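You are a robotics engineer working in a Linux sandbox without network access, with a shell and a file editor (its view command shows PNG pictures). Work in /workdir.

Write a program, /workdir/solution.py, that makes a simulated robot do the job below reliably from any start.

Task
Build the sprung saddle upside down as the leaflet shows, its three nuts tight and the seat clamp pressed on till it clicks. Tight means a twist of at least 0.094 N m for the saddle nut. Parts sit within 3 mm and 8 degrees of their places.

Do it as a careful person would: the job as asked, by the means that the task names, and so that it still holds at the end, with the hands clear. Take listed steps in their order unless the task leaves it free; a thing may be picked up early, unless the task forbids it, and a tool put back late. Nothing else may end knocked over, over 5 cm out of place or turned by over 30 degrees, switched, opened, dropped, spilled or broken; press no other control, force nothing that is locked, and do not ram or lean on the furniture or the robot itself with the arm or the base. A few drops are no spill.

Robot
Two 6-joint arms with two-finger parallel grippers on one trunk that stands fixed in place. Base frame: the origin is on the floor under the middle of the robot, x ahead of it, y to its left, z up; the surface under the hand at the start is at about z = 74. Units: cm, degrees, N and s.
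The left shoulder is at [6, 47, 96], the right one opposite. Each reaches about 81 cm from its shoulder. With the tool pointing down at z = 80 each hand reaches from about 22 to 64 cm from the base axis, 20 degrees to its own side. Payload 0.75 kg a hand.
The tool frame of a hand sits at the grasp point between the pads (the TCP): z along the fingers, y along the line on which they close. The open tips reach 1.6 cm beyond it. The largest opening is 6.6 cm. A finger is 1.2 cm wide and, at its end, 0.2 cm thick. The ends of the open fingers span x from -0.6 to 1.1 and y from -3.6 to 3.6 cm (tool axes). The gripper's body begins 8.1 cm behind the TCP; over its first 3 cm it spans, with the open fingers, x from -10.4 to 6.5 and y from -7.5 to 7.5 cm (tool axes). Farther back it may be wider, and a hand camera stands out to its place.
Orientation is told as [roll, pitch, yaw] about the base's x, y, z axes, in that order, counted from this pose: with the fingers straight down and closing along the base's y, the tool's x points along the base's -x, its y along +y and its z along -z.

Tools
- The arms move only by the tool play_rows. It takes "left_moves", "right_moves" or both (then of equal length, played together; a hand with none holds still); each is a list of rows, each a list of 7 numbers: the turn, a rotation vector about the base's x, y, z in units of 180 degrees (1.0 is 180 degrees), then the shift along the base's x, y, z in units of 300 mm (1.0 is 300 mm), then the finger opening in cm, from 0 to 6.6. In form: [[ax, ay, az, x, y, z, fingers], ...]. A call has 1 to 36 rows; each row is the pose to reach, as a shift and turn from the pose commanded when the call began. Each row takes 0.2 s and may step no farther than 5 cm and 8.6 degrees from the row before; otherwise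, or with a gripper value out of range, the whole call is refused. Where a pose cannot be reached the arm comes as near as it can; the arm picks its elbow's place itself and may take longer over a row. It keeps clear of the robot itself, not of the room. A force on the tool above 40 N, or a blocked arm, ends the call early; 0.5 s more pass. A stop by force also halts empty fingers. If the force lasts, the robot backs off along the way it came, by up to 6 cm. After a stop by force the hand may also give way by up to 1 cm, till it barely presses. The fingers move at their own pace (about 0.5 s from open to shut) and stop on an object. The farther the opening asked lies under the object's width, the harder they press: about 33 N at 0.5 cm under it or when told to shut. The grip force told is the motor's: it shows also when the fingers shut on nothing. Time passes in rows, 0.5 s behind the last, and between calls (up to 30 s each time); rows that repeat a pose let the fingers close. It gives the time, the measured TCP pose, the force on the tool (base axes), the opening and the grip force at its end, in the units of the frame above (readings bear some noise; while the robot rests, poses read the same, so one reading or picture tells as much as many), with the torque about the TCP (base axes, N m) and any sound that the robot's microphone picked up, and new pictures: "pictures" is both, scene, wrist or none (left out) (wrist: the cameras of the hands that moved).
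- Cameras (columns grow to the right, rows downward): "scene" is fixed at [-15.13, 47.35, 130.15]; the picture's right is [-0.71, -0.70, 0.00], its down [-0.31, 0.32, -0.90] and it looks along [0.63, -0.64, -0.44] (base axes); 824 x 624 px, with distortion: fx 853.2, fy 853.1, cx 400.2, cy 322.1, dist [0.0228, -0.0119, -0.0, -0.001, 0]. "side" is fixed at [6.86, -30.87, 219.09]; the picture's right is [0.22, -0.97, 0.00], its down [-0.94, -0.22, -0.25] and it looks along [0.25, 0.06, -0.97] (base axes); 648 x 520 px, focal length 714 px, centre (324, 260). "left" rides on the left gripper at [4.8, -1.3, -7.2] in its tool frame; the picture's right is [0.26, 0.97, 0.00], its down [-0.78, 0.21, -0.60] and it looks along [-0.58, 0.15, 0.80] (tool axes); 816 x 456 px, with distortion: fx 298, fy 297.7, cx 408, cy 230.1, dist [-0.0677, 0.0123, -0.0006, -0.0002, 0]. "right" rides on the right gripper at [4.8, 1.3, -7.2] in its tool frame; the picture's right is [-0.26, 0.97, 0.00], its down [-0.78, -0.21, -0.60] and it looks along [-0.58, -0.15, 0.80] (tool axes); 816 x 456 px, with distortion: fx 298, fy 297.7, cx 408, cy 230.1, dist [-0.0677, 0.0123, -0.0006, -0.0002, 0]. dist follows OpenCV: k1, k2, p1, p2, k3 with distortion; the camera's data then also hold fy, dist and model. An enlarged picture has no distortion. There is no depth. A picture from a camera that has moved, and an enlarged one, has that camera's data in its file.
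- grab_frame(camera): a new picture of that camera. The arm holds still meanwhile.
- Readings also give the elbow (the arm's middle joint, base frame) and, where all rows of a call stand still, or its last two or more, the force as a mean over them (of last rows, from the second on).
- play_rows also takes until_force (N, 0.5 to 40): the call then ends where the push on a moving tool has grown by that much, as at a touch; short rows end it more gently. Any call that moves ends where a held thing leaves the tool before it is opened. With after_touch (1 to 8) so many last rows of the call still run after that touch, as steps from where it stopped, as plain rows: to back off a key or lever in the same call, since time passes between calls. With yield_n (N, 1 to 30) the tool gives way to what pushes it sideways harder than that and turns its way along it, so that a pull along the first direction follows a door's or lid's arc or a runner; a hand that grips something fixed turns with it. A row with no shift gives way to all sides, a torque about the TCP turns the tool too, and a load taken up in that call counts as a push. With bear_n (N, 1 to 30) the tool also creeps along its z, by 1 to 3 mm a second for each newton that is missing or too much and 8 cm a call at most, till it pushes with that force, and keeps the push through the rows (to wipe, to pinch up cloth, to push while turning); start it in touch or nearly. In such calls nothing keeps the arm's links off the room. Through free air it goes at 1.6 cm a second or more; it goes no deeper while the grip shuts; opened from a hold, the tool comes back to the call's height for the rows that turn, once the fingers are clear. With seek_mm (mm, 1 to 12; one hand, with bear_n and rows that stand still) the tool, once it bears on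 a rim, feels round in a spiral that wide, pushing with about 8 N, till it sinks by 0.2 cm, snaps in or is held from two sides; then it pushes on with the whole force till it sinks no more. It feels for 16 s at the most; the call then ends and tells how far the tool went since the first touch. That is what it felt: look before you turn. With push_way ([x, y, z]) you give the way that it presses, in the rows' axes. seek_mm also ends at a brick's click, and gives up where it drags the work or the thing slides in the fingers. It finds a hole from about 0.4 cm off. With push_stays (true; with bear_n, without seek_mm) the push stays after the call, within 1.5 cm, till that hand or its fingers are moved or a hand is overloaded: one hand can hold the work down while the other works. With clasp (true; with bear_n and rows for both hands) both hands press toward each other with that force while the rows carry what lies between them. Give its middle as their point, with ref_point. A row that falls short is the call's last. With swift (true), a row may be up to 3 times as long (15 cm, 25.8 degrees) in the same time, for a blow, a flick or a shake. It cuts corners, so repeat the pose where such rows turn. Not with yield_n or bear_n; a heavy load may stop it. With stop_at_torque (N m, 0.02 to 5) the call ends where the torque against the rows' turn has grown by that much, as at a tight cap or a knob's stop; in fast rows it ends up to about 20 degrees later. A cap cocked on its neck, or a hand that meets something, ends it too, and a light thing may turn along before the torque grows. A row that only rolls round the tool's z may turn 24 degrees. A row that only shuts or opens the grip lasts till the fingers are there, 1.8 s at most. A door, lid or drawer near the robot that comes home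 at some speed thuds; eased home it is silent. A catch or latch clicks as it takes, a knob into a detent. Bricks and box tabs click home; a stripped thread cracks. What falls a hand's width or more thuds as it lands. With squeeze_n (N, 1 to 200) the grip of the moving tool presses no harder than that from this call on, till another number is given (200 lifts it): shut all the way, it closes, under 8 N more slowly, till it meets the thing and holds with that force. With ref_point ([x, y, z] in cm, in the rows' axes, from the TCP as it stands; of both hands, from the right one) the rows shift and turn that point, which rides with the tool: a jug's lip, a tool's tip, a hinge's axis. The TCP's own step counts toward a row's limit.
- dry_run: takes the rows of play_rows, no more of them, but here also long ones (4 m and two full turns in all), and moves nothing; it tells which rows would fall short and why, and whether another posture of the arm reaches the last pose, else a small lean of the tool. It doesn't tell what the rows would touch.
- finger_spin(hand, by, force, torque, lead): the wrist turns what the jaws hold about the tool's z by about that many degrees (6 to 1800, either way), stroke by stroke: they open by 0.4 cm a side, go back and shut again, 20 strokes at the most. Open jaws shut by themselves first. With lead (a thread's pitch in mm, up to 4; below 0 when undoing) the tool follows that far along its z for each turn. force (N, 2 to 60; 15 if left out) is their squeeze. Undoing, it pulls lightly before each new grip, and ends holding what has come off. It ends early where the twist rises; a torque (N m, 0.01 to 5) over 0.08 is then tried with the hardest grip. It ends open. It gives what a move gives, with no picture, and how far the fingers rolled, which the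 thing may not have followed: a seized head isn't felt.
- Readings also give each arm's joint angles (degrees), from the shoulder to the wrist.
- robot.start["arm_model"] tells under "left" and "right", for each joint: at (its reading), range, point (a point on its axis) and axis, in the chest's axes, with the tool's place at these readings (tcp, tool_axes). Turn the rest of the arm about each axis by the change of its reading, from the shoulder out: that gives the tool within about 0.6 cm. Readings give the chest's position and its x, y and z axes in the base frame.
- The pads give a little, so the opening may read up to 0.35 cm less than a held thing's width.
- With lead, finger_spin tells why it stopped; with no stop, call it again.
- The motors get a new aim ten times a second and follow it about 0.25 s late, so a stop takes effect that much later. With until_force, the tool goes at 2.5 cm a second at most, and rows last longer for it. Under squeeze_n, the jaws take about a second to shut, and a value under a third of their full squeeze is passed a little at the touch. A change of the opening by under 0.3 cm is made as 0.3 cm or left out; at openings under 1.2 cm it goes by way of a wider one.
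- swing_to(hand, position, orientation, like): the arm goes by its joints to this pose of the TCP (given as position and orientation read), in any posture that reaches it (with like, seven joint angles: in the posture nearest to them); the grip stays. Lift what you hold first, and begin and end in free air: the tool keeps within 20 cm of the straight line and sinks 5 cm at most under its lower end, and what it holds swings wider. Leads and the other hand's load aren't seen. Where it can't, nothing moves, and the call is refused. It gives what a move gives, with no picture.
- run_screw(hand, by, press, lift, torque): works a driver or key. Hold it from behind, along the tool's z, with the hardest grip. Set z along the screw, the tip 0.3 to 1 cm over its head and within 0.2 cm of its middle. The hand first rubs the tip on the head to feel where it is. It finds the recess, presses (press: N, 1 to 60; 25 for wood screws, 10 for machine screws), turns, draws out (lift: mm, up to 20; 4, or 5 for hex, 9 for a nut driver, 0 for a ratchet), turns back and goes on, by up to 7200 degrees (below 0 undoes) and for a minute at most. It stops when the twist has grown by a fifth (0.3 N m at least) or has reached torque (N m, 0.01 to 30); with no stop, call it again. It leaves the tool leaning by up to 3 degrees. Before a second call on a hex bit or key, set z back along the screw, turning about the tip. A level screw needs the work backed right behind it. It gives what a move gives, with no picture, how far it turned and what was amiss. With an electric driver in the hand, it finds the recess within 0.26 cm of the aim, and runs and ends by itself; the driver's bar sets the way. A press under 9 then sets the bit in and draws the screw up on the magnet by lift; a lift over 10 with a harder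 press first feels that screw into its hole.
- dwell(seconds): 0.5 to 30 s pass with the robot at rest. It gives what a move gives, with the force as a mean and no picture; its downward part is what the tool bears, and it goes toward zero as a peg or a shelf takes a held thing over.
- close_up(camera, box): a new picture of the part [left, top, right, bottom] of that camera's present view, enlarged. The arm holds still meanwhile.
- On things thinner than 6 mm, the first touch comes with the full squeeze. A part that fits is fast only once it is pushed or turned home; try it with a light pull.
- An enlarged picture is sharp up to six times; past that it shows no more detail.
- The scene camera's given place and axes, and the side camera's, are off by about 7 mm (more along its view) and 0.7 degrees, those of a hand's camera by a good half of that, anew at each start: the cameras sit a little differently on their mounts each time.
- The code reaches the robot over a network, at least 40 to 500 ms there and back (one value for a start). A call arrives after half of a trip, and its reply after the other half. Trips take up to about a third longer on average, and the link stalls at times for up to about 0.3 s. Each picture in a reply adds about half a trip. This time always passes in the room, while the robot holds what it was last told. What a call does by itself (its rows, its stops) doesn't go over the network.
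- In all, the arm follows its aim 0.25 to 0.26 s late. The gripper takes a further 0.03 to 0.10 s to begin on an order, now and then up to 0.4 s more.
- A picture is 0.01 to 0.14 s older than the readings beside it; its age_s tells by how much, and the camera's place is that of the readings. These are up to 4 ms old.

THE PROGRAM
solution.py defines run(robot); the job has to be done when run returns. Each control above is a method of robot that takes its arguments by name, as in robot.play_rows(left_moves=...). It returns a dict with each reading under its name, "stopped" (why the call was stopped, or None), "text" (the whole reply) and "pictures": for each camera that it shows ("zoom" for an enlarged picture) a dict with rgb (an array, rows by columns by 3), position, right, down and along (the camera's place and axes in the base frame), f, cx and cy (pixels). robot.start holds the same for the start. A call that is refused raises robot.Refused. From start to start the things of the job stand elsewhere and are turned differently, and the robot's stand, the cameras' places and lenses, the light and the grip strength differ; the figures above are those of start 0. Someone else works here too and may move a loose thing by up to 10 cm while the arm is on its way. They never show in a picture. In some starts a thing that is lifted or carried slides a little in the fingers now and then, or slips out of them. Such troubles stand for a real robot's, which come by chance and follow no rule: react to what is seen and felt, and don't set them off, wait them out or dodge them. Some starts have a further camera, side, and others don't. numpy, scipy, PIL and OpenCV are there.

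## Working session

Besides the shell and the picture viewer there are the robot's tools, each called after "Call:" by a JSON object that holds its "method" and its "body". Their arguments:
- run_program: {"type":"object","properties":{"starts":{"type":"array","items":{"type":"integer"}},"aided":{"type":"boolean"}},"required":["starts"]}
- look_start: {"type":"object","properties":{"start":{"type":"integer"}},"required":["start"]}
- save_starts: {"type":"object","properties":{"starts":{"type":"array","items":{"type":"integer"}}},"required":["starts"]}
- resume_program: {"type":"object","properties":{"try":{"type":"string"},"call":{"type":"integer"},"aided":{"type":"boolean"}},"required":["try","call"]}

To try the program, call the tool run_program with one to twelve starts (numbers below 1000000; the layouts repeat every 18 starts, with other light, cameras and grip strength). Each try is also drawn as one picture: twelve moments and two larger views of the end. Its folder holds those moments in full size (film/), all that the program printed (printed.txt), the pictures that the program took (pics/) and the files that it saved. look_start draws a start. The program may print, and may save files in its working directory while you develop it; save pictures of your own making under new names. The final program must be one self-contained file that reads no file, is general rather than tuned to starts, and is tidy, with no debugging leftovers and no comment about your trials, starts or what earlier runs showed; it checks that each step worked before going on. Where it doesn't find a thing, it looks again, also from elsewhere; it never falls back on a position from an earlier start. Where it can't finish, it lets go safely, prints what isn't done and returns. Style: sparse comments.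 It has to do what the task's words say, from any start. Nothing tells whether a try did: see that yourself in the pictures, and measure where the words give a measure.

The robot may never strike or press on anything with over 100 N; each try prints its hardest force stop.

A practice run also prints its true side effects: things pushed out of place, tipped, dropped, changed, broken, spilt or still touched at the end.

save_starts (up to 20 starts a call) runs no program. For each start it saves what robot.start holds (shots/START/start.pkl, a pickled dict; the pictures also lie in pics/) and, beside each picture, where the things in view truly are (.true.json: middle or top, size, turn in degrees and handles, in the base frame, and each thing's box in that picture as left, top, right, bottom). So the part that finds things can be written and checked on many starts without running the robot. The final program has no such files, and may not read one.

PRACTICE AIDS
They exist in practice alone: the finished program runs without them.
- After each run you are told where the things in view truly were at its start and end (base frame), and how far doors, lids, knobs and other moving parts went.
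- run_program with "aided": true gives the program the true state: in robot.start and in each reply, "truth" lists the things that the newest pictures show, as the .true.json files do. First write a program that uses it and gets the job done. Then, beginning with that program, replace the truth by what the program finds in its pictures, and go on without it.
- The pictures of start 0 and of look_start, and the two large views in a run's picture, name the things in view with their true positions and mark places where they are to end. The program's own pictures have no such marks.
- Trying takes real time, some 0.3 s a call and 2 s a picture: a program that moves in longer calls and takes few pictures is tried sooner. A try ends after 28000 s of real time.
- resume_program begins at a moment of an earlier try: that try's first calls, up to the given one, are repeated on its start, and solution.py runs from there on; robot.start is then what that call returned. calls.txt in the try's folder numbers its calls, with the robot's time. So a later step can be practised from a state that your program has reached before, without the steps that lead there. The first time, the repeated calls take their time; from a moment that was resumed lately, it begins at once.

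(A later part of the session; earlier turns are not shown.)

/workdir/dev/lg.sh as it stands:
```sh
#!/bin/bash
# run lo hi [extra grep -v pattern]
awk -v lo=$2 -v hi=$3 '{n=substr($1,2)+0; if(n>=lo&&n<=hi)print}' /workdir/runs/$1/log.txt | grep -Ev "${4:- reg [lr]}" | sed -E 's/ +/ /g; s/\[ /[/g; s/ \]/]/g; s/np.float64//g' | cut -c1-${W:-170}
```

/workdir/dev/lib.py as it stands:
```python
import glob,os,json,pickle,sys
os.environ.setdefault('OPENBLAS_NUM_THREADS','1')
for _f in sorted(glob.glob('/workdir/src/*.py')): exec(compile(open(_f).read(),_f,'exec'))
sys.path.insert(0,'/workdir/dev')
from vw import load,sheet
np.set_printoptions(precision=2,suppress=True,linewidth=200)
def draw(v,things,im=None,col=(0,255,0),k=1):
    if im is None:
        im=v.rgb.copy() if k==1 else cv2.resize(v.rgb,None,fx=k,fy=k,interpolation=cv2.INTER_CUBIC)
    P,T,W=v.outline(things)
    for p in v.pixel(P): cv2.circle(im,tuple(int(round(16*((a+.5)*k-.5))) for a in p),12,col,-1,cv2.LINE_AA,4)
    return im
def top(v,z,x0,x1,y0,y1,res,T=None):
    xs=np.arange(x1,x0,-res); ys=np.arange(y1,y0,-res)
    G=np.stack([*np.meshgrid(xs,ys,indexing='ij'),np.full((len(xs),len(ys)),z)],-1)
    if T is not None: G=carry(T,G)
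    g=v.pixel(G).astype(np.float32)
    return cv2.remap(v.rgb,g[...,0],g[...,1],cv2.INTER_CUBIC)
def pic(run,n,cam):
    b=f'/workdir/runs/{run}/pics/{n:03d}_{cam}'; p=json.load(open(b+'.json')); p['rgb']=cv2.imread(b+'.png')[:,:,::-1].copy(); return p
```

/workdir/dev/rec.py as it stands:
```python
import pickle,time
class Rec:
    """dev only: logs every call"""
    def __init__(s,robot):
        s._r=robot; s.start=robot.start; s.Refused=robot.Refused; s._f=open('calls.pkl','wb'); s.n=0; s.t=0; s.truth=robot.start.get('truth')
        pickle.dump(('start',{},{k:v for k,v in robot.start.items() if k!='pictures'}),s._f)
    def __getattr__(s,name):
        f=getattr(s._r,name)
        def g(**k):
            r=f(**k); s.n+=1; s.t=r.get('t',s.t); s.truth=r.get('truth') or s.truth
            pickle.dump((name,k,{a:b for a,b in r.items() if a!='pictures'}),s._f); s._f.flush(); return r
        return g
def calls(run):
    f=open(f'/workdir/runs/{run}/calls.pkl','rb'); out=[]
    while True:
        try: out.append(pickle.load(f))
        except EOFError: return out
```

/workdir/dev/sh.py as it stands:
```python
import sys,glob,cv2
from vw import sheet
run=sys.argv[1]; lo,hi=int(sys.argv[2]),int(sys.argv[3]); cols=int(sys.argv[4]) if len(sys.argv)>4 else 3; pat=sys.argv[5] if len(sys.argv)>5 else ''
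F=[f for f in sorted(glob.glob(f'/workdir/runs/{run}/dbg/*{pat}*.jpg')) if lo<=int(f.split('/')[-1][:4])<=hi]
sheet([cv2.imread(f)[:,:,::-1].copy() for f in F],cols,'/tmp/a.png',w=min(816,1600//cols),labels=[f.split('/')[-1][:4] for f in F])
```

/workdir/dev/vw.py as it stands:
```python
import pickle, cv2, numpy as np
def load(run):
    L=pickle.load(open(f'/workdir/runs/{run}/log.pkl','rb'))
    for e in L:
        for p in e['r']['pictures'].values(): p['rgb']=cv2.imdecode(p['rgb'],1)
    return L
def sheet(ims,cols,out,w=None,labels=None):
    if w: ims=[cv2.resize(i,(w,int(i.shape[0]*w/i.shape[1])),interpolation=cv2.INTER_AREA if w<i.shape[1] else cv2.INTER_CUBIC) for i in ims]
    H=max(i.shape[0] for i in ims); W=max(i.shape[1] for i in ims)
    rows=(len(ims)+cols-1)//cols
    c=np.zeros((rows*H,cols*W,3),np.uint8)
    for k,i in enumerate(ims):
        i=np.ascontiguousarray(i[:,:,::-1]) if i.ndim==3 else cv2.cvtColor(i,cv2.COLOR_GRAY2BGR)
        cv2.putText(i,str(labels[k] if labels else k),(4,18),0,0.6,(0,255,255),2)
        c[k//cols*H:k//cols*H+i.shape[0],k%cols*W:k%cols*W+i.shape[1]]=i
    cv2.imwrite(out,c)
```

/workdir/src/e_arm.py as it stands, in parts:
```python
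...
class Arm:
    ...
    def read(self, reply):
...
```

```bash
cd /workdir; cat > dev/c2.py <<'EOF'
from lib import *
from rec import calls
run,lo,hi,side=sys.argv[1],int(sys.argv[2]),int(sys.argv[3]),sys.argv[4]; names=sys.argv[5:]
C=calls(run); n0=int(open(f'/workdir/runs/{run}/log.txt').readline()[1:].split()[0])-1 if 'CHECKPOINT' in open(f'/workdir/runs/{run}/log.txt').readline() else 0
for i in range(lo,hi+1):
    name,kw,r=C[i-n0]; rows=kw.get(side+'_moves'); T=r.get('truth') or []
    if name not in('play_rows','swing_to'): continue
    p=np.array(r[side+'_position']); out=''
    for n in names:
        c=[t for t in T if n in t['name']]
        if c: t=min(c,key=lambda t:norm(np.array(t['centre'])-p)); out+=f" {n[:3]}{t['centre']}{t['yaw']:.0f}"
    print(i,len(rows) if rows else '',p,'F',np.array(r[side+'_ft_force']).round().astype(int),'Mz',r[side+'_wrist_torque'][2],'q6',r[side+'_joint angles'][6],'o',r[side+'_opening'],(r.get('stopped') or '')[:40],r.get('heard') or '',out)
EOF
python dev/c2.py 020_start2 566 586 right nut top board | sed 's/, /,/g'; python dev/c2.py 020_start2 523 535 right nut top | sed 's/, /,/g'; python dev/sh.py 020_start2 518 600 4 nut
```

```text
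566 4 [50.84 -5.68 86.73] F [7 6 0] Mz 0.0 q6 -163.7 o 2.31    nut[51.2,-5.2,85.4]56 top[43.7,-11.1,80.5]-89 boa[44.5,-12.0,76.4]-90
567 4 [50.82 -5.72 86.73] F [7 7 0] Mz 0.0 q6 -163.7 o 2.31    nut[51.2,-5.2,85.4]56 top[43.7,-11.1,80.5]-89 boa[44.5,-12.0,76.4]-90
568 4 [50.84 -5.82 86.7 ] F [2 3 0] Mz 0.02 q6 -163.7 o 2.31    nut[51.2,-5.2,85.4]56 top[43.7,-11.1,80.5]-89 boa[44.5,-12.0,76.4]-90
569 2 [50.88 -5.85 86.92] F [-10  -8   0] Mz 0.0 q6 -163.7 o 1.23    nut[51.2,-5.2,85.4]56 top[43.7,-11.1,80.5]-89 boa[44.5,-12.0,76.4]-90
570 36 [51.07 -5.78 87.02] F [-9 -8  0] Mz -0.03 q6 21.0 o 1.23 stopped in row 25 (right hand): the torq   nut[51.1,-5.2,85.3]-129 top[43.7,-11.1,80.5]-89 boa[44.5,-12.0,76.4]-90
571 2 [51.11 -5.75 86.88] F [7 6 1] Mz 0.04 q6 20.9 o 2.34    nut[51.2,-5.2,85.3]-129 top[43.7,-11.1,80.5]-89 boa[44.5,-12.0,76.4]-90
572 1 [51.07 -5.79 86.86] F [-2 -2 -1] Mz -0.04 q6 20.5 o 2.34    nut[51.2,-5.2,85.3]-129 top[43.7,-11.1,80.5]-89 boa[44.5,-12.0,76.4]-90
575 4 [51.13 -5.65 86.98] F [-9 -8 -2] Mz -0.01 q6 19.8 o 2.34    nut[51.2,-5.2,85.3]-129 top[43.7,-11.1,80.5]-89 boa[44.5,-12.0,76.4]-90
576 4 [51.33 -5.62 86.57] F [-1  0  1] Mz -0.02 q6 20.1 o 2.34    nut[51.2,-5.2,85.3]-129 top[43.7,-11.1,80.5]-89 boa[44.5,-12.0,76.4]-90
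577 4 [51.25 -5.67 86.58] F [ 0 -1  0] Mz -0.03 q6 20.1 o 2.34    nut[51.2,-5.2,85.3]-129 top[43.7,-11.1,80.5]-89 boa[44.5,-12.0,76.4]-90
578 4 [51.24 -5.8  86.59] F [-2 -3 -2] Mz -0.01 q6 20.1 o 2.34    nut[51.2,-5.2,85.3]-129 top[43.7,-11.1,80.5]-89 boa[44.5,-12.0,76.4]-90
579 2 [51.29 -5.75 86.78] F [-4 -4 -1] Mz 0.02 q6 20.2 o 1.23    nut[51.3,-5.2,85.3]-129 top[43.8,-11.1,80.5]-90 boa[44.5,-12.0,76.4]-90
580 1 [51.3  -5.76 86.77] F [2 1 1] Mz 0.15 q6 22.9 o 1.23    nut[51.3,-5.2,85.3]-131 top[43.8,-11.1,80.5]-90 boa[44.5,-12.0,76.4]-90
581 1 [51.3  -5.77 86.77] F [6 4 0] Mz 0.1 q6 25.2 o 1.23    nut[51.3,-5.2,85.3]-133 top[43.8,-11.1,80.5]-90 boa[44.5,-12.0,76.4]-90
582 1 [51.32 -5.77 86.76] F [9 8 6] Mz 0.11 q6 27.1 o 1.23    nut[51.3,-5.2,85.3]-135 top[43.8,-11.1,80.5]-90 boa[44.5,-12.0,76.4]-90
583 2 [51.28 -5.74 86.76] F [2 1 0] Mz 0.01 q6 28.0 o 2.34    nut[51.3,-5.2,85.3]-135 top[43.8,-11.1,80.5]-90 boa[44.5,-12.0,76.4]-90
584 8 [50.39 -5.55 85.97] F [1 5 5] Mz -0.18 q6 -150.8 o 2.42    nut[52.2,-5.0,85.3]-135 top[44.7,-10.9,80.5]-89 boa[44.8,-11.8,76.4]-90
523 4 [50.95 -5.81 86.93] F [-2 -2 -1] Mz 0.01 q6 -150.8 o 2.34    nut[51.2,-5.2,85.5]-137 top[43.7,-11.0,80.5]-89
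524 2 [50.93 -5.8  86.95] F [-2 -4  0] Mz 0.07 q6 -150.8 o 1.26    nut[51.2,-5.2,85.5]-138 top[43.7,-11.0,80.5]-89
525 36 [51.04 -5.74 87.51] F [1 0 1] Mz 0.05 q6 133.3 o 0.7    nut[51.2,-5.2,85.5]-54 top[43.7,-11.0,80.5]-89
526 2 [51.07 -5.77 87.49] F [6 4 6] Mz 0.1 q6 149.0 o 0.7    nut[51.2,-5.2,85.4]-54 top[43.7,-11.0,80.5]-90
527 2 [51.02 -5.71 87.5 ] F [1 0 0] Mz -0.03 q6 149.3 o 2.31    nut[51.2,-5.2,85.5]-54 top[43.7,-11.0,80.5]-90
528 14 [50.95 -5.73 87.19] F [6 5 0] Mz 0.01 q6 -150.1 o 2.31    nut[51.2,-5.2,85.5]-54 top[43.7,-11.0,80.5]-90
531 7 [50.95 -5.81 86.99] F [6 5 1] Mz 0.01 q6 4.1 o 2.31    nut[51.2,-5.2,85.5]-54 top[43.7,-11.0,80.5]-90
534 4 [51.14 -5.58 86.92] F [-6 -6 -1] Mz 0.01 q6 5.0 o 2.31    nut[51.2,-5.2,85.5]-54 top[43.7,-11.0,80.5]-90
535 4 [51.28 -5.57 86.98] F [8 6 1] Mz 0.01 q6 5.0 o 2.31    nut[51.2,-5.2,85.5]-54 top[43.7,-11.0,80.5]-90
```

View /tmp/a.png

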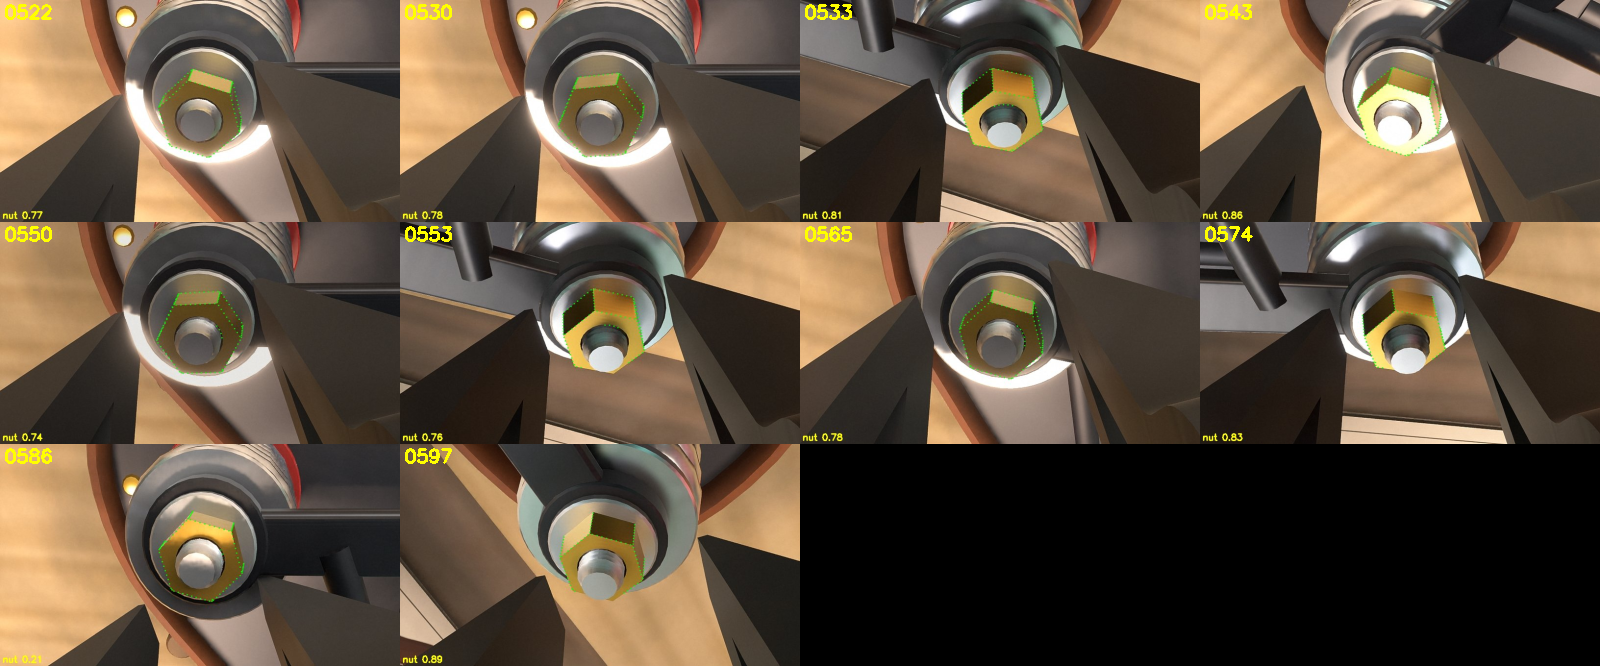

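```bash
cd /workdir; cat > dev/n1.py <<'EOF'
from lib import *
from rec import calls
import re
for run in sys.argv[1:]:
    C=calls(run); L=open(f'/workdir/runs/{run}/log.txt').read().split('\n'); out=[]
    n0=int(L[0][1:].split()[0])-1 if 'CHECKPOINT' in L[0] else 0
    for a,b,c in zip(L,L[1:],L[2:]):
        if 'CHECKPOINT' in b and 'nut' in b: out.append('\n'+b.split('CHECKPOINT')[1][:24])
        if 'settled' in b and ('stroke' in c or 'trial' in c):
            n=int(b[1:].split()[0])-n0; m=int(c[1:].split()[0])-n0; e=eval(b[b.index('[['):])[0]
            side='left' if 'left_moves' in C[n+1][1] else 'right'
            z=[C[k][2][side+'_position'][2] for k in (n,n+1,m)]; w=c.split(']')[1].split()
            out.append(f"({'T'+w[1] if 'trial' in c else w[1]+('!' if 'stopped' in c else '')} e{e[2]:+.1f} {10*(z[1]-z[0]):+.1f} {10*(z[2]-z[1]):+.1f}{' o'+w[-1] if abs(float(w[-1])-1.25)>.06 else ''})")
    print(run,' '.join(out))
EOF
python dev/n1.py 020_start{2,6,13}; for s in 6 13; do grep -E "seat [01]" runs/020_start$s/log.txt | sed 's/.*saddle//' | tr -d '\n' | sed -E 's/ +/ /g'; echo; done
```

```text
020_start2 
 8 nut on the left stud  (272 e+1.1 +0.2 -0.2) (301 e-0.1 -4.1 +1.9) (300 e+0.5 +0.4 +1.9) (300 e-0.8 +0.3 +2.4) (301 e-0.3 +1.1 +1.7) (300 e+0.5 +0.2 +5.4 o0.7) (T0.046 e+0.8 -0.1 -0.3) (257 e-0.5 +0.2 +5.8 o0.73) (T0.031 e+3.1 +0.0 -0.1) (313! e-0.5 +2.2 +1.0) (T0.134 e-2.8 +1.9 -0.2) (92! e+0.4 +1.2 -0.3) (T0.19 e-1.0 +0.3 +0.3) 
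 9 nut on the right stud (270 e-2.7 +1.0 -1.1) (301 e+0.6 +0.0 +0.9) (300 e-0.7 +0.1 -0.1) (301 e-0.5 +0.1 -0.7) (301 e+0.5 -1.2 +0.6) (301 e+0.8 +0.1 -0.5) (301 e+0.7 +0.1 -0.9) (300! e-0.9 +0.0 +1.4) (T0.195 e-0.6 +0.0 +0.0) 
 10 nut on the nose stud (292 e-1.5 -0.1 -0.6) (301 e-1.6 -0.1 -0.1) (300 e-1.6 -0.5 -0.6) (301 e-0.9 +0.0 -0.9) (301 e-1.3 -0.1 +0.0) (301! e-1.3 +0.0 -0.3) (T0.004 e-1.2 +0.0 +0.0 o1.19)
020_start6 
 8 nut on the left stud  (274 e-2.1 +0.1 +0.7) (300 e+0.0 +0.7 -0.5) (300 e-1.1 +0.2 +0.4) (301 e-0.5 +1.0 +0.7) (300 e+0.1 +0.3 -0.8) (300 e-0.5 +0.0 -0.8) (300 e+0.8 +0.8 -0.5) (300 e+0.5 +0.0 -1.0) (300! e-0.1 -0.1 +0.1) (T0.184 e+0.9 +0.0 +0.0) 
 9 nut on the right stud (269 e-1.7 -0.1 -0.2) (300 e-2.3 +0.0 +0.1) (300 e-2.5 -0.7 -0.2) (301 e-2.3 +0.1 -0.5) (300 e-2.6 +0.1 -0.3) (300 e-2.4 +0.0 -0.5) (300 e-3.7 +1.0 -0.2) (301! e-2.3 +0.1 +0.9) (T0.175 e+0.4 +0.0 +0.0) 
 10 nut on the nose stud (266 e-0.3 +0.1 -1.2) (301 e-1.2 +0.0 -0.6) (301 e-0.7 -0.4 -1.0) (301 e-0.8 +0.0 -1.2) (301 e-0.1 +0.0 -0.9) (301 e-0.9 +0.0 -1.0) (301 e-0.4 +0.0 -1.1) (301! e+0.8 +0.1 +0.2) (T0.2 e+0.6 +0.0 +0.0)
020_start13 
 8 nut on the left stud  (108 e-2.9 +4.8 -0.2) (121 e-2.2 +2.8 -1.5) (121 e+0.8 +0.4 +0.6) (121 e-0.9 +1.7 +1.2) (122 e+1.5 +0.2 +0.9) (120 e-0.1 +0.2 +1.0) (121 e-0.9 +0.4 -0.2) (121 e-2.0 +1.4 +0.6) (121 e-1.4 +1.1 -0.9 o1.32) (122 e-0.9 -0.8 +2.0) (121 e-2.3 +1.5 -0.4) (121 e-2.6 +2.2 +0.6) (122 e+0.4 +0.0 +0.8) (120 e+1.5 +0.2 +0.3) (120 e-0.2 +0.4 -0.6) (121 e-0.5 +0.7 +1.1) (120 e-1.6 +0.2 +2.4) (120 e-0.3 +0.3 +0.9) (121! e-0.4 +0.6 +0.4) (T0.156 e-2.2 +1.5 -0.1) (87! e-1.2 +0.6 +0.0) (T0.248 e+2.8 -0.2 -0.2) 
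 9 nut on the right stud (267 e+0.6 +0.1 +0.3) (301 e-0.7 +0.3 -0.8) (301 e+2.5 -0.8 -0.9) (302 e-0.5 -0.7 +1.4) (300 e-0.4 +0.2 -0.6) (301 e-0.6 +0.1 -0.8) (301 e+0.7 +0.1 -0.7) (300! e-0.6 +0.9 +0.2) (T0.181 e+1.8 +0.0 -0.1) 
 10 nut on the nose stud (265 e-0.6 -0.2 -1.0) (301 e-0.4 +0.1 -0.4) (300 e-0.2 -0.4 -1.3) (301 e-2.5 +0.1 -1.0) (300 e-1.7 +0.0 -0.8) (300 e-1.0 +0.0 -0.4) (303 e+0.0 +0.2 -0.8) (302! e+1.0 -0.6 +0.2) (T0.251 e-0.4 +0.0 +0.0)
 [-0.02 -0.05] -0.44 [-0.05 -0.06] -0.27 [-0.02 0.05] -0.21 [-0. -0.01] -0.31 [-0.1 -0.03] 0.35 [-0.1 -0.08] 0.64 [-0.09 -0.06] 0.66 [-0.07 -0.07] 0.8 [-0.08 -0.07] 0.75 [-0.43 -0.01] 0.45 [-0.52 0.04] -0.77 [-0.56 -0.1 ] 0.24
 [0.03 0.02] 0.4 [0.04 0.04] -0.02 [-0.04 0.03] -0.28 [-0.04 0.1 ] 0.34 [-0.07 0.12] 0.74 [-0.11 0.11] 0.83 [-0.11 0.11] 0.8 [-0.07 0.1 ] 0.64 [-0.14 0.04] 0.95 [-0.45 -0.02] 0.46 [-0.36 -0.09] 0.33 [-0.14 0.14] -0.68
```

```bash
cd /workdir; dev/lg.sh 020_start6 733 801; dev/lg.sh 020_start13 1005 1054;  dev/lg.sh 020_start8 330 385
```

```text
[733 1002s] CHECKPOINT 11 seat clamp cpu 37
[735 1002s] pick right seat clamp [-10. -12.52 76.7] yaw 0 tilt 0.6 err [0. -0.02 0.1] yaw -90.0 tilt 0 lean 1 q [37. 15. 131. -4. 36. 37.]
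[737 1005s] reg FAILED
[738 1005s] sight 0.59 seat clamp [-10.2 -12.52 76.6] yaw -0 tilt 0.1 err [-0.2 -0.02 0.] yaw -90.0 tilt 0
[739 1007s] settled 1 [[-0.6, -0.9, -2.1]]
[740 1009s] settled 1 [[-0.3, 0.4, -1.4]]
[745 1013s] grip 0.61 open 2.81 at [0.25 -0.02 1.07] seat clamp [-10.29 -12.63 79.34] yaw 1 tilt 1.6 err [-0.09 -0.03 -0.06] yaw -90.0 tilt 1
[749 1016s] grip 0.64 open 2.81 at [0.29 -0. 1.03] seat clamp [-1.07 0.63 88.52] yaw 0 tilt 1.3 err [-0.17 -0.07 0.02] yaw -90.0 tilt 1
[750 1018s] settled 1 [[-0.2, -1.1, -0.8], [0.6, -1.0, -1.0]]
[752 1018s] grip 0.64 open 2.81 at [0.29 -0.01 1.04] seat clamp [-0.8 0.75 87.2] yaw 1 tilt 0.3 err [-0.1 -0.05 0.] yaw -89.0 tilt 1
[759 1028s] settled 7 [[-0.3, 0.1, 0.1], [0.3, 0.1, 0.1]]
[761 1032s] lowered to 0.2 [0.23 0.6] [-2.1, -1.6, 2.8]
[763 1032s] grip 0.67 open 2.81 at [0.28 -0. 0.99] seat clamp [-0.75 0.9 86.31] yaw 1 tilt 7.6 err [-0.15 -0.1 0.01] yaw -89.0 tilt 8
[765 1036s] lowered to 0.1 [0.29 0.56] [-0.7, -2.5, 5.0]
[766 1037s] press 18 [3.0, 2.4, 18.4] None [-0.41 0.94 87.89]
[767 1039s] press 22 [1.8, 0.8, 19.3] None [-0.39 0.94 87.85]
[768 1041s] press 26 [2.9, 2.3, 23.0] None [-0.37 0.92 87.8]
[769 1043s] press 30 [0.7, 1.4, 24.2] None [-0.36 0.92 87.81]
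[770 1044s] press 34 [4.7, 3.6, 29.5] None [-0.35 0.91 87.78]
[771 1046s] press 38 [1.8, 2.0, 32.2] None [-0.34 0.9 87.77]
[772 1048s] press 42 [3.9, 2.9, 36.4] None [-0.31 0.9 87.77]
[773 1049s] >> the seat clamp did not click
[773 1049s] recover
[777 1052s] grip 0.66 open 2.81 at [0.27 -0.01 0.89] seat clamp [-0.7 0.94 88.04] yaw 2 tilt 9.5 err [-0.1 -0.06 0.04] yaw -88.0 tilt 10
[781 1054s] grip 0.61 open 2.81 at [0.24 -0.01 0.91] seat clamp [-0.77 0.87 88.41] yaw 0 tilt 1.7 err [-0.17 -0.03 0.01] yaw -90.0 tilt 0
[783 1057s] settled 2 [[-0.1, 0.3, -0.5], [-0.0, 0.3, -0.6]]
[785 1057s] grip 0.59 open 2.81 at [0.23 -0.01 0.91] seat clamp [-0.83 0.86 87.25] yaw -0 tilt 0.2 err [-0.13 -0.04 -0.05] yaw -90.0 tilt 1
[789 1063s] settled 4 [[-0.0, -0.2, -0.0], [-0.1, -0.2, 0.2]]
[790 1065s] lowered to 0.2 [0.05 0.21] [-0.5, -0.1, -1.5]
[792 1065s] grip 0.56 open 2.81 at [0.23 -0.01 0.92] seat clamp [-0.78 0.86 85.9] yaw -0 tilt 0.0 err [-0.08 -0.04 0.] yaw -90.0 tilt 1
[793 1067s] press 18 [2.6, 3.8, 18.6] None [-0.8 0.91 87.4]
[794 1068s] press 22 [0.6, 0.4, 20.1] None [-0.8 0.92 87.4]
[795 1070s] press 26 [-0.5, -0.9, 22.6] snap [-0.75 0.92 87.35]
[800 1074s] seat 0.62 seat clamp [-0.77 0.87 85.74] yaw 1 tilt 0.9 err [-0.07 -0.03 0.04] yaw -90.0 tilt 0 saddle [-0.56 -0.1] 0.24
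[800 1074s] >> done: seat clamp
[801 1078s] END cpu 39
[1006 1312s] grip 0.58 open 2.83 at [0.27 -0.02 1.12] seat clamp [-10.3 -12.59 79.43] yaw -180 tilt 0.2 err [-0.1 0.01 -0.07] yaw -90.0 tilt 0
[1010 1315s] grip 0.65 open 2.83 at [0.27 -0.02 1.11] seat clamp [-0.61 1.05 88.38] yaw 180 tilt 1.6 err [-0.21 -0.05 -0.02] yaw -91.0 tilt 1
[1012 1319s] settled 2 [[-0.2, -1.3, -0.9], [0.2, -1.3, -0.7]]
[1014 1319s] grip 0.64 open 2.83 at [0.3 -0.01 1.08] seat clamp [-0.49 1.01 87.21] yaw 179 tilt 1.2 err [-0.19 0.01 0.01] yaw -91.0 tilt 1
[1019 1326s] settled 5 [[-0.4, -0.2, -0.3], [-0.1, -0.2, -0.3]]
[1021 1329s] lowered to 0.2 [0.31 0.57] [-0.6, -1.7, 0.5]
[1023 1329s] grip 0.67 open 2.83 at [0.3 -0. 1.01] seat clamp [-0.32 1.14 86.3] yaw 180 tilt 10.4 err [-0.22 -0.06 0.] yaw -90.0 tilt 10
[1023 1329s] >> the seat clamp did not go on
[1023 1329s] recover
[1027 1332s] grip 0.65 open 2.83 at [0.31 -0. 1.01] seat clamp [-0.43 1.06 87.95] yaw -180 tilt 10.4 err [-0.23 -0.04 0.05] yaw -90.0 tilt 11
[1031 1334s] grip 0.66 open 2.83 at [0.3 -0.01 1.02] seat clamp [-0.44 1.15 88.4] yaw 179 tilt 0.3 err [-0.24 -0.05 0.] yaw -91.0 tilt 0
[1033 1338s] settled 2 [[0.9, 0.8, -0.0], [0.9, 0.8, -0.1]]
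[1035 1338s] grip 0.65 open 2.83 at [0.27 -0.01 1.05] seat clamp [-0.33 1.17 87.25] yaw 179 tilt 1.4 err [-0.13 -0.03 0.05] yaw -91.0 tilt 0
[1041 1346s] settled 6 [[-0.2, -0.0, 0.3], [-0.3, -0.0, 0.2]]
[1042 1348s] lowered to 0.2 [0.16 0.25] [0.8, -1.4, 1.1]
[1044 1348s] grip 0.63 open 2.83 at [0.27 -0.01 1.07] seat clamp [-0.29 1.17 85.88] yaw 179 tilt 0.5 err [-0.19 -0.03 -0.02] yaw -91.0 tilt 1
[1045 1350s] press 18 [0.4, 0.6, 18.8] None [-0.13 1.19 87.58]
[1046 1352s] press 22 [-2.6, -3.6, 17.3] None [-0.14 1.18 87.47]
[1047 1354s] press 26 [0.3, -0.5, 21.9] None [-0.14 1.18 87.45]
[1048 1355s] press 30 [1.3, 1.2, 28.2] snap [-0.14 1.14 87.34]
[1053 1359s] seat 0.66 seat clamp [-0.32 1.14 85.77] yaw -1 tilt 0.2 err [-0.22 -0.06 0.07] yaw -91.0 tilt 0 saddle [-0.14 0.14] -0.68
[1053 1359s] >> done: seat clamp
[1054 1364s] END cpu 43
[331 432s] pick right rail frame [-5.72 -27.53 75.54] yaw 19 tilt 9.9 err [-0.02 -0.03 0.14] yaw -70.0 tilt 10 lean 5 q [5. 28. 111. 1. 34. -15.]
[334 437s] sight 0.74 rail frame [-5.72 -27.53 75.49] yaw 20 tilt 9.7 err [-0.02 -0.03 0.09] yaw -70.0 tilt 10
[335 439s] settled 1 [[-1.6, 0.2, -0.4]]
[336 441s] settled 1 [[-0.3, -0.4, -0.1]]
[341 446s] grip 0.73 open 5.09 at [2.88 0.02 0.3] rail frame [-5.65 -27.63 78.37] yaw 20 tilt 9.3 err [-0.05 -0.03 0.07] yaw -70.0 tilt 10
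[345 450s] grip 0.68 open 5.09 at [2.88 0.02 0.29] rail frame [-0.75 0.84 87.12] yaw -0 tilt 0.1 err [-0.05 0.04 0.12] yaw -90.0 tilt 0
[346 452s] settled 1 [[-0.2, -0.7, -1.3], [-0.4, -0.7, -1.1], [-0.3, -0.4, -1.1]]
[348 452s] grip 0.67 open 5.09 at [2.87 0.02 0.3] rail frame [-0.82 0.78 85.56] yaw -0 tilt 0.2 err [-0.02 0.08 0.06] yaw -90.0 tilt 0
[353 459s] settled 5 [[0.0, -0.1, -0.3], [0.2, -0.1, 0.1], [0.1, -0.4, 0.0]]
[354 461s] lowered to 1.0 [0.1 0.84] [4.6, 4.3, -1.7]
[356 461s] grip 0.62 open 5.09 at [2.94 0.01 0.3] rail frame [-0.83 0.92 84.1] yaw -0 tilt 0.6 err [-0.13 0.12 0.1] yaw -90.0 tilt 0
[358 464s] lowered to 0.25 [0.12 0.06] [-2.2, -0.2, -0.8]
[362 467s] seat 0.67 rail frame [-0.75 0.9 83.32] yaw -0 tilt 0.5 err [-0.05 0.1 0.12] yaw -90.0 tilt 0 saddle [-0.01 -0.11] -0.05
[362 467s] >> done: rail frame
[363 469s] CHECKPOINT 6 washer on the right stud cpu 34
[365 469s] pick right washer [-3.52 23.52 75.85] yaw -180 tilt 0.5 err [-0.02 0.02 0.05] yaw -90.0 tilt 0 lean 25 q [53. 62. 45. 3. 46. -7.]
[368 472s] sight 0.52 washer [-3.54 23.53 75.87] yaw -180 tilt 0.1 err [-0.04 0.03 0.07] yaw -90.0 tilt 0
[369 474s] settled 1 [[0.3, 0.8, 3.2]]
[377 486s] settled 8 [[1.2, 0.4, 1.9]]
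[380 490s] >> the fingers missed the washer
[380 490s] recover
[385 495s] pick right washer [-3.54 23.53 75.87] yaw -180 tilt 0.1 err [-0.04 0.03 0.07] yaw -90.0 tilt 0 lean 25 q [53. 63. 44. 3. 46. -8.]
```

```bash
cd /workdir; dev/lg.sh 020_start8 386 415; python dev/c2.py 020_start8 369 380 right washer | sed 's/, /,/g'; dev/lg.sh 020_start6 722 745 'sight|settled'; ls runs/020_start6/dbg | grep regfail;  python dev/sh.py 020_start6 737 737 1 regfail
```

```text
[388 497s] sight 0.53 washer [-3.53 23.5 75.88] yaw -180 tilt 0.1 err [-0.03 0. 0.08] yaw -90.0 tilt 0
[389 499s] settled 1 [[-0.0, 1.3, 0.2]]
[397 510s] settled 8 [[1.0, 1.3, 1.1]]
[403 516s] grip 0.56 open 1.9 at [0.76 0.02 1.6] washer [-3.37 23.67 79.2] yaw 180 tilt 0.2 err [-0.07 0.07 -0.] yaw -87.0 tilt 1
[407 520s] grip 0.54 open 1.9 at [0.8 0.02 1.51] washer [7.06 -5.03 88.57] yaw 165 tilt 1.1 err [-0.14 -0.03 0.17] yaw -101.0 tilt 1
[409 524s] settled 2 [[0.5, -0.2, 0.4]]
[411 524s] grip 0.57 open 1.9 at [0.82 0.03 1.46] washer [7.27 -5.02 86.87] yaw 165 tilt 0.5 err [-0.13 -0.02 0.17] yaw -101.0 tilt 1
[414 528s] settled 3 [[0.3, -0.3, 0.8]]
369 6 [45.7   7.34 79.55] F [ 0 -1  0] Mz 0.02 q6 -7.6 o 3.12    was[46.0,6.5,75.8]-90
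370 5 [45.75  7.5  78.27] F [ 0  1 -1] Mz -0.02 q6 -7.5 o 3.12    was[46.0,6.5,75.8]-90
371 4 [45.85  7.36 78.33] F [ 0  2 -1] Mz 0.0 q6 -7.3 o 3.12    was[46.0,6.5,75.8]-90
372 4 [45.77  7.52 78.54] F [-4 -4  0] Mz -0.03 q6 -7.5 o 3.12    was[46.0,6.5,75.8]-90
373 4 [45.7   7.44 78.39] F [-1 -1  0] Mz -0.01 q6 -7.8 o 3.12    was[46.0,6.5,75.8]-90
374 4 [45.68  7.19 77.9 ] F [ 6  8 -2] Mz 0.03 q6 -7.5 o 3.12    was[46.0,6.5,75.8]-90
375 4 [45.66  7.21 78.1 ] F [ 6  8 -1] Mz -0.01 q6 -7.4 o 3.12    was[46.0,6.5,75.8]-90
376 4 [45.57  7.29 78.09] F [ 5  4 -1] Mz -0.03 q6 -7.7 o 3.12    was[46.0,6.5,75.8]-90
377 4 [45.79  7.32 78.34] F [5 7 0] Mz 0.02 q6 -7.5 o 3.12    was[46.0,6.5,75.8]-90
378 4 [45.75  7.25 78.08] F [-4 -5 -1] Mz -0.05 q6 -7.5 o 3.12    was[46.0,6.5,75.8]-90
379 2 [45.7   7.46 78.28] F [-2 -1  0] Mz 0.0 q6 -7.5 o 0.0    was[46.0,6.5,75.8]-90
380 3 [45.71  7.46 78.28] F [-1 -1  0] Mz 0.02 q6 -7.5 o 0.0    was[46.0,6.5,75.8]-90
[722 992s] reg FAILED
[723 992s] nut 0.81 behind -0.7 nut [-9.47 0.94 82.37] yaw -25 tilt 0.0 err [-0.17 -0.06 0.07] yaw -55.0 tilt 0
[728 998s] trial 0.2 open 1.22
[730 999s] reg right 0.55 525 [-0.04 0.01 0.18] [-0. -0.1 0.] chi 2.5
[731 999s] nut 0.82 behind -4.6 nut [-9.45 0.94 82.36] yaw 30 tilt 0.0 err [-0.25 0.04 0.06] yaw -59.0 tilt 0
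[731 999s] >> nut on the nose stud: tightened with 0.19 N m
[732 1001s] >> done: nut on the nose stud
[733 1002s] CHECKPOINT 11 seat clamp cpu 37
[735 1002s] pick right seat clamp [-10. -12.52 76.7] yaw 0 tilt 0.6 err [0. -0.02 0.1] yaw -90.0 tilt 0 lean 1 q [37. 15. 131. -4. 36. 37.]
[737 1005s] reg FAILED
[744 1013s] reg right 0.42 267 [0.03 0.1 -0.17] [-0.5 -0. -0.] chi 2.5
[745 1013s] grip 0.61 open 2.81 at [0.25 -0.02 1.07] seat clamp [-10.29 -12.63 79.34] yaw 1 tilt 1.6 err [-0.09 -0.03 -0.06] yaw -90.0 tilt 1
0077_regfail.jpg
0084_regfail.jpg
0597_regfail.jpg
0606_regfail.jpg
0722_regfail.jpg
0737_regfail.jpg
```

View /tmp/a.png

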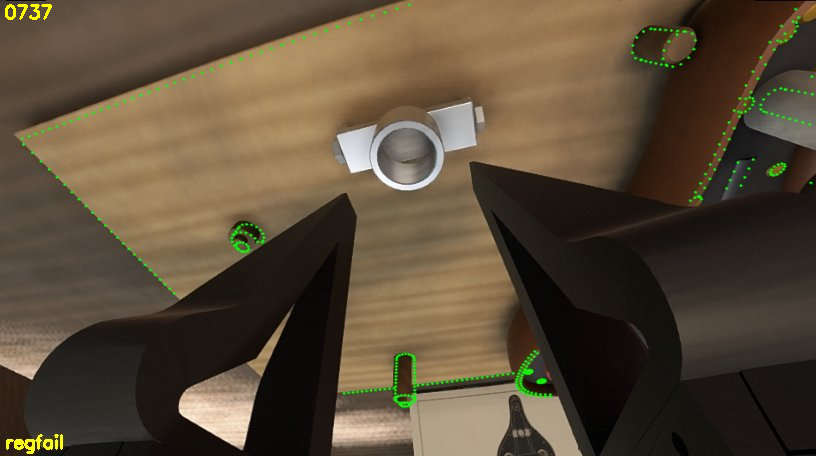

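```bash
cd /workdir; dev/lg.sh 020_start8 416 432; python dev/c2.py 020_start8 412 424 right washer | sed 's/, /,/g'; dev/lg.sh 020_start13 88 104; dev/lg.sh 020_start13 860 874; python dev/sh.py 020_start8 400 430 3 grip
```

```text
[416 532s] lowered to 0.55 [0.12 0.93] [-4.1, -2.5, 4.3]
[418 532s] grip 0.52 open 1.9 at [0.47 0.05 2.02] washer [7.68 -4.46 85.5] yaw 171 tilt 40.7 err [0.38 0.44 -0.3] yaw -98.0 tilt 34
[418 532s] >> the washer did not go on
[418 532s] recover
[422 534s] grip 0.56 open 1.9 at [0.47 0.05 2.03] washer [7.79 -4.54 87.67] yaw 171 tilt 40.9 err [0.29 0.46 -0.33] yaw -98.0 tilt 34
[422 534s] set_down right None
[422 534s] >> there is no place to put the washer down
[422 534s] recover
[424 537s] set_down right None
[424 537s] >> there is no place to put the washer down
[424 537s] recover
[428 539s] grip 0.82 open 1.9 at [0.82 0.02 1.4] washer [7.61 -4.78 88.94] yaw 170 tilt 33.4 err [-0.09 0.02 0.04] yaw -98.0 tilt 34
[428 539s] set_down right None
[428 539s] >> there is no place to put the washer down
[428 539s] recover
[432 542s] grip 0.8 open 1.9 at [0.82 0.02 1.39] washer [7.66 -4.72 89.35] yaw 170 tilt 33.1 err [-0.14 0.08 0.15] yaw -97.0 tilt 33
[432 542s] set_down right None
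[432 542s] >> there is no place to put the washer down
[432 542s] recover
412 4 [ 56.82 -21.56  88.46] F [3 1 0] Mz 0.02 q6 -28.7 o 1.9    was[56.9,-22.0,86.5]-101
413 4 [ 56.7  -21.54  88.43] F [-2  0 -2] Mz -0.04 q6 -28.7 o 1.9    was[56.8,-22.0,86.4]-101
414 4 [ 56.78 -21.58  88.48] F [-2 -1 -1] Mz -0.02 q6 -28.8 o 1.9    was[56.9,-22.0,86.5]-101
415 6 [ 56.78 -21.46  87.98] F [-5 -1  2] Mz -0.05 q6 -29.7 o 1.9    was[56.9,-21.9,86.0]-101
416 5 [ 56.8  -21.45  87.69] F [-4 -2  4] Mz -0.04 q6 -29.1 o 1.9    was[56.8,-21.9,85.8]-98
419 6 [ 56.91 -21.52  89.89] F [3 1 0] Mz 0.0 q6 -28.0 o 1.9    was[57.0,-22.0,88.0]-98
420  [ 56.92 -21.55  89.89] F [-3 -1 -1] Mz -0.04 q6 -27.7 o 1.9    was[57.0,-22.0,88.0]-98
423 4 [ 56.96 -21.43  90.28] F [3 2 0] Mz 0.01 q6 -28.1 o 1.9    was[57.0,-21.9,88.4]-98
424  [ 56.96 -21.44  90.28] F [0 0 0] Mz 0.03 q6 -28.1 o 1.9    was[57.0,-21.9,88.4]-98
[89 146s] settled 2 [[0.2, -0.5, 1.2]]
[91 146s] grip 0.66 open 3.84 at [0.53 -0.02 1.93] cushion [7.13 -4.87 87.19] yaw -30 tilt 0.2 err [0.13 0.03 -0.11] yaw 158.0 tilt 2
[96 153s] settled 5 [[-0.5, -0.0, -0.4]]
[98 156s] lowered to 6.8 [0.06 7.23] [-3.2, -0.4, 0.1]
[100 156s] grip 0.63 open 3.84 at [0.5 -0.03 1.74] cushion [7.06 -4.79 86.26] yaw -29 tilt 19.7 err [0.06 0.01 -0.04] yaw 153.0 tilt 19
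[100 156s] >> the cushion did not go on
[100 156s] recover
[104 159s] grip 0.63 open 3.84 at [0.51 -0.02 1.69] cushion [7.03 -4.88 88.19] yaw -29 tilt 16.6 err [0.03 0.02 -0.01] yaw 153.0 tilt 19
[860 1106s] grip 0.82 open 1.25 at [0.77 0.01 1.77] nut [-9.1 0.95 84.08] yaw 75 tilt 0.3 err [-0.1 0.05 -0.02] yaw -15.0 tilt 0
[868 1117s] settled 8 [[0.3, -0.0, 0.6]]
[870 1120s] lowered to -0.1 [0.28 0.23] [-1.9, 4.2, 1.7]
[872 1120s] grip 0.85 open 1.25 at [0.8 0.01 1.68] nut [-9.03 0.7 83.39] yaw 76 tilt 7.7 err [-0.13 0.1 -0.01] yaw -15.0 tilt 8
[872 1120s] >> the nut did not go on
[872 1120s] recover
```

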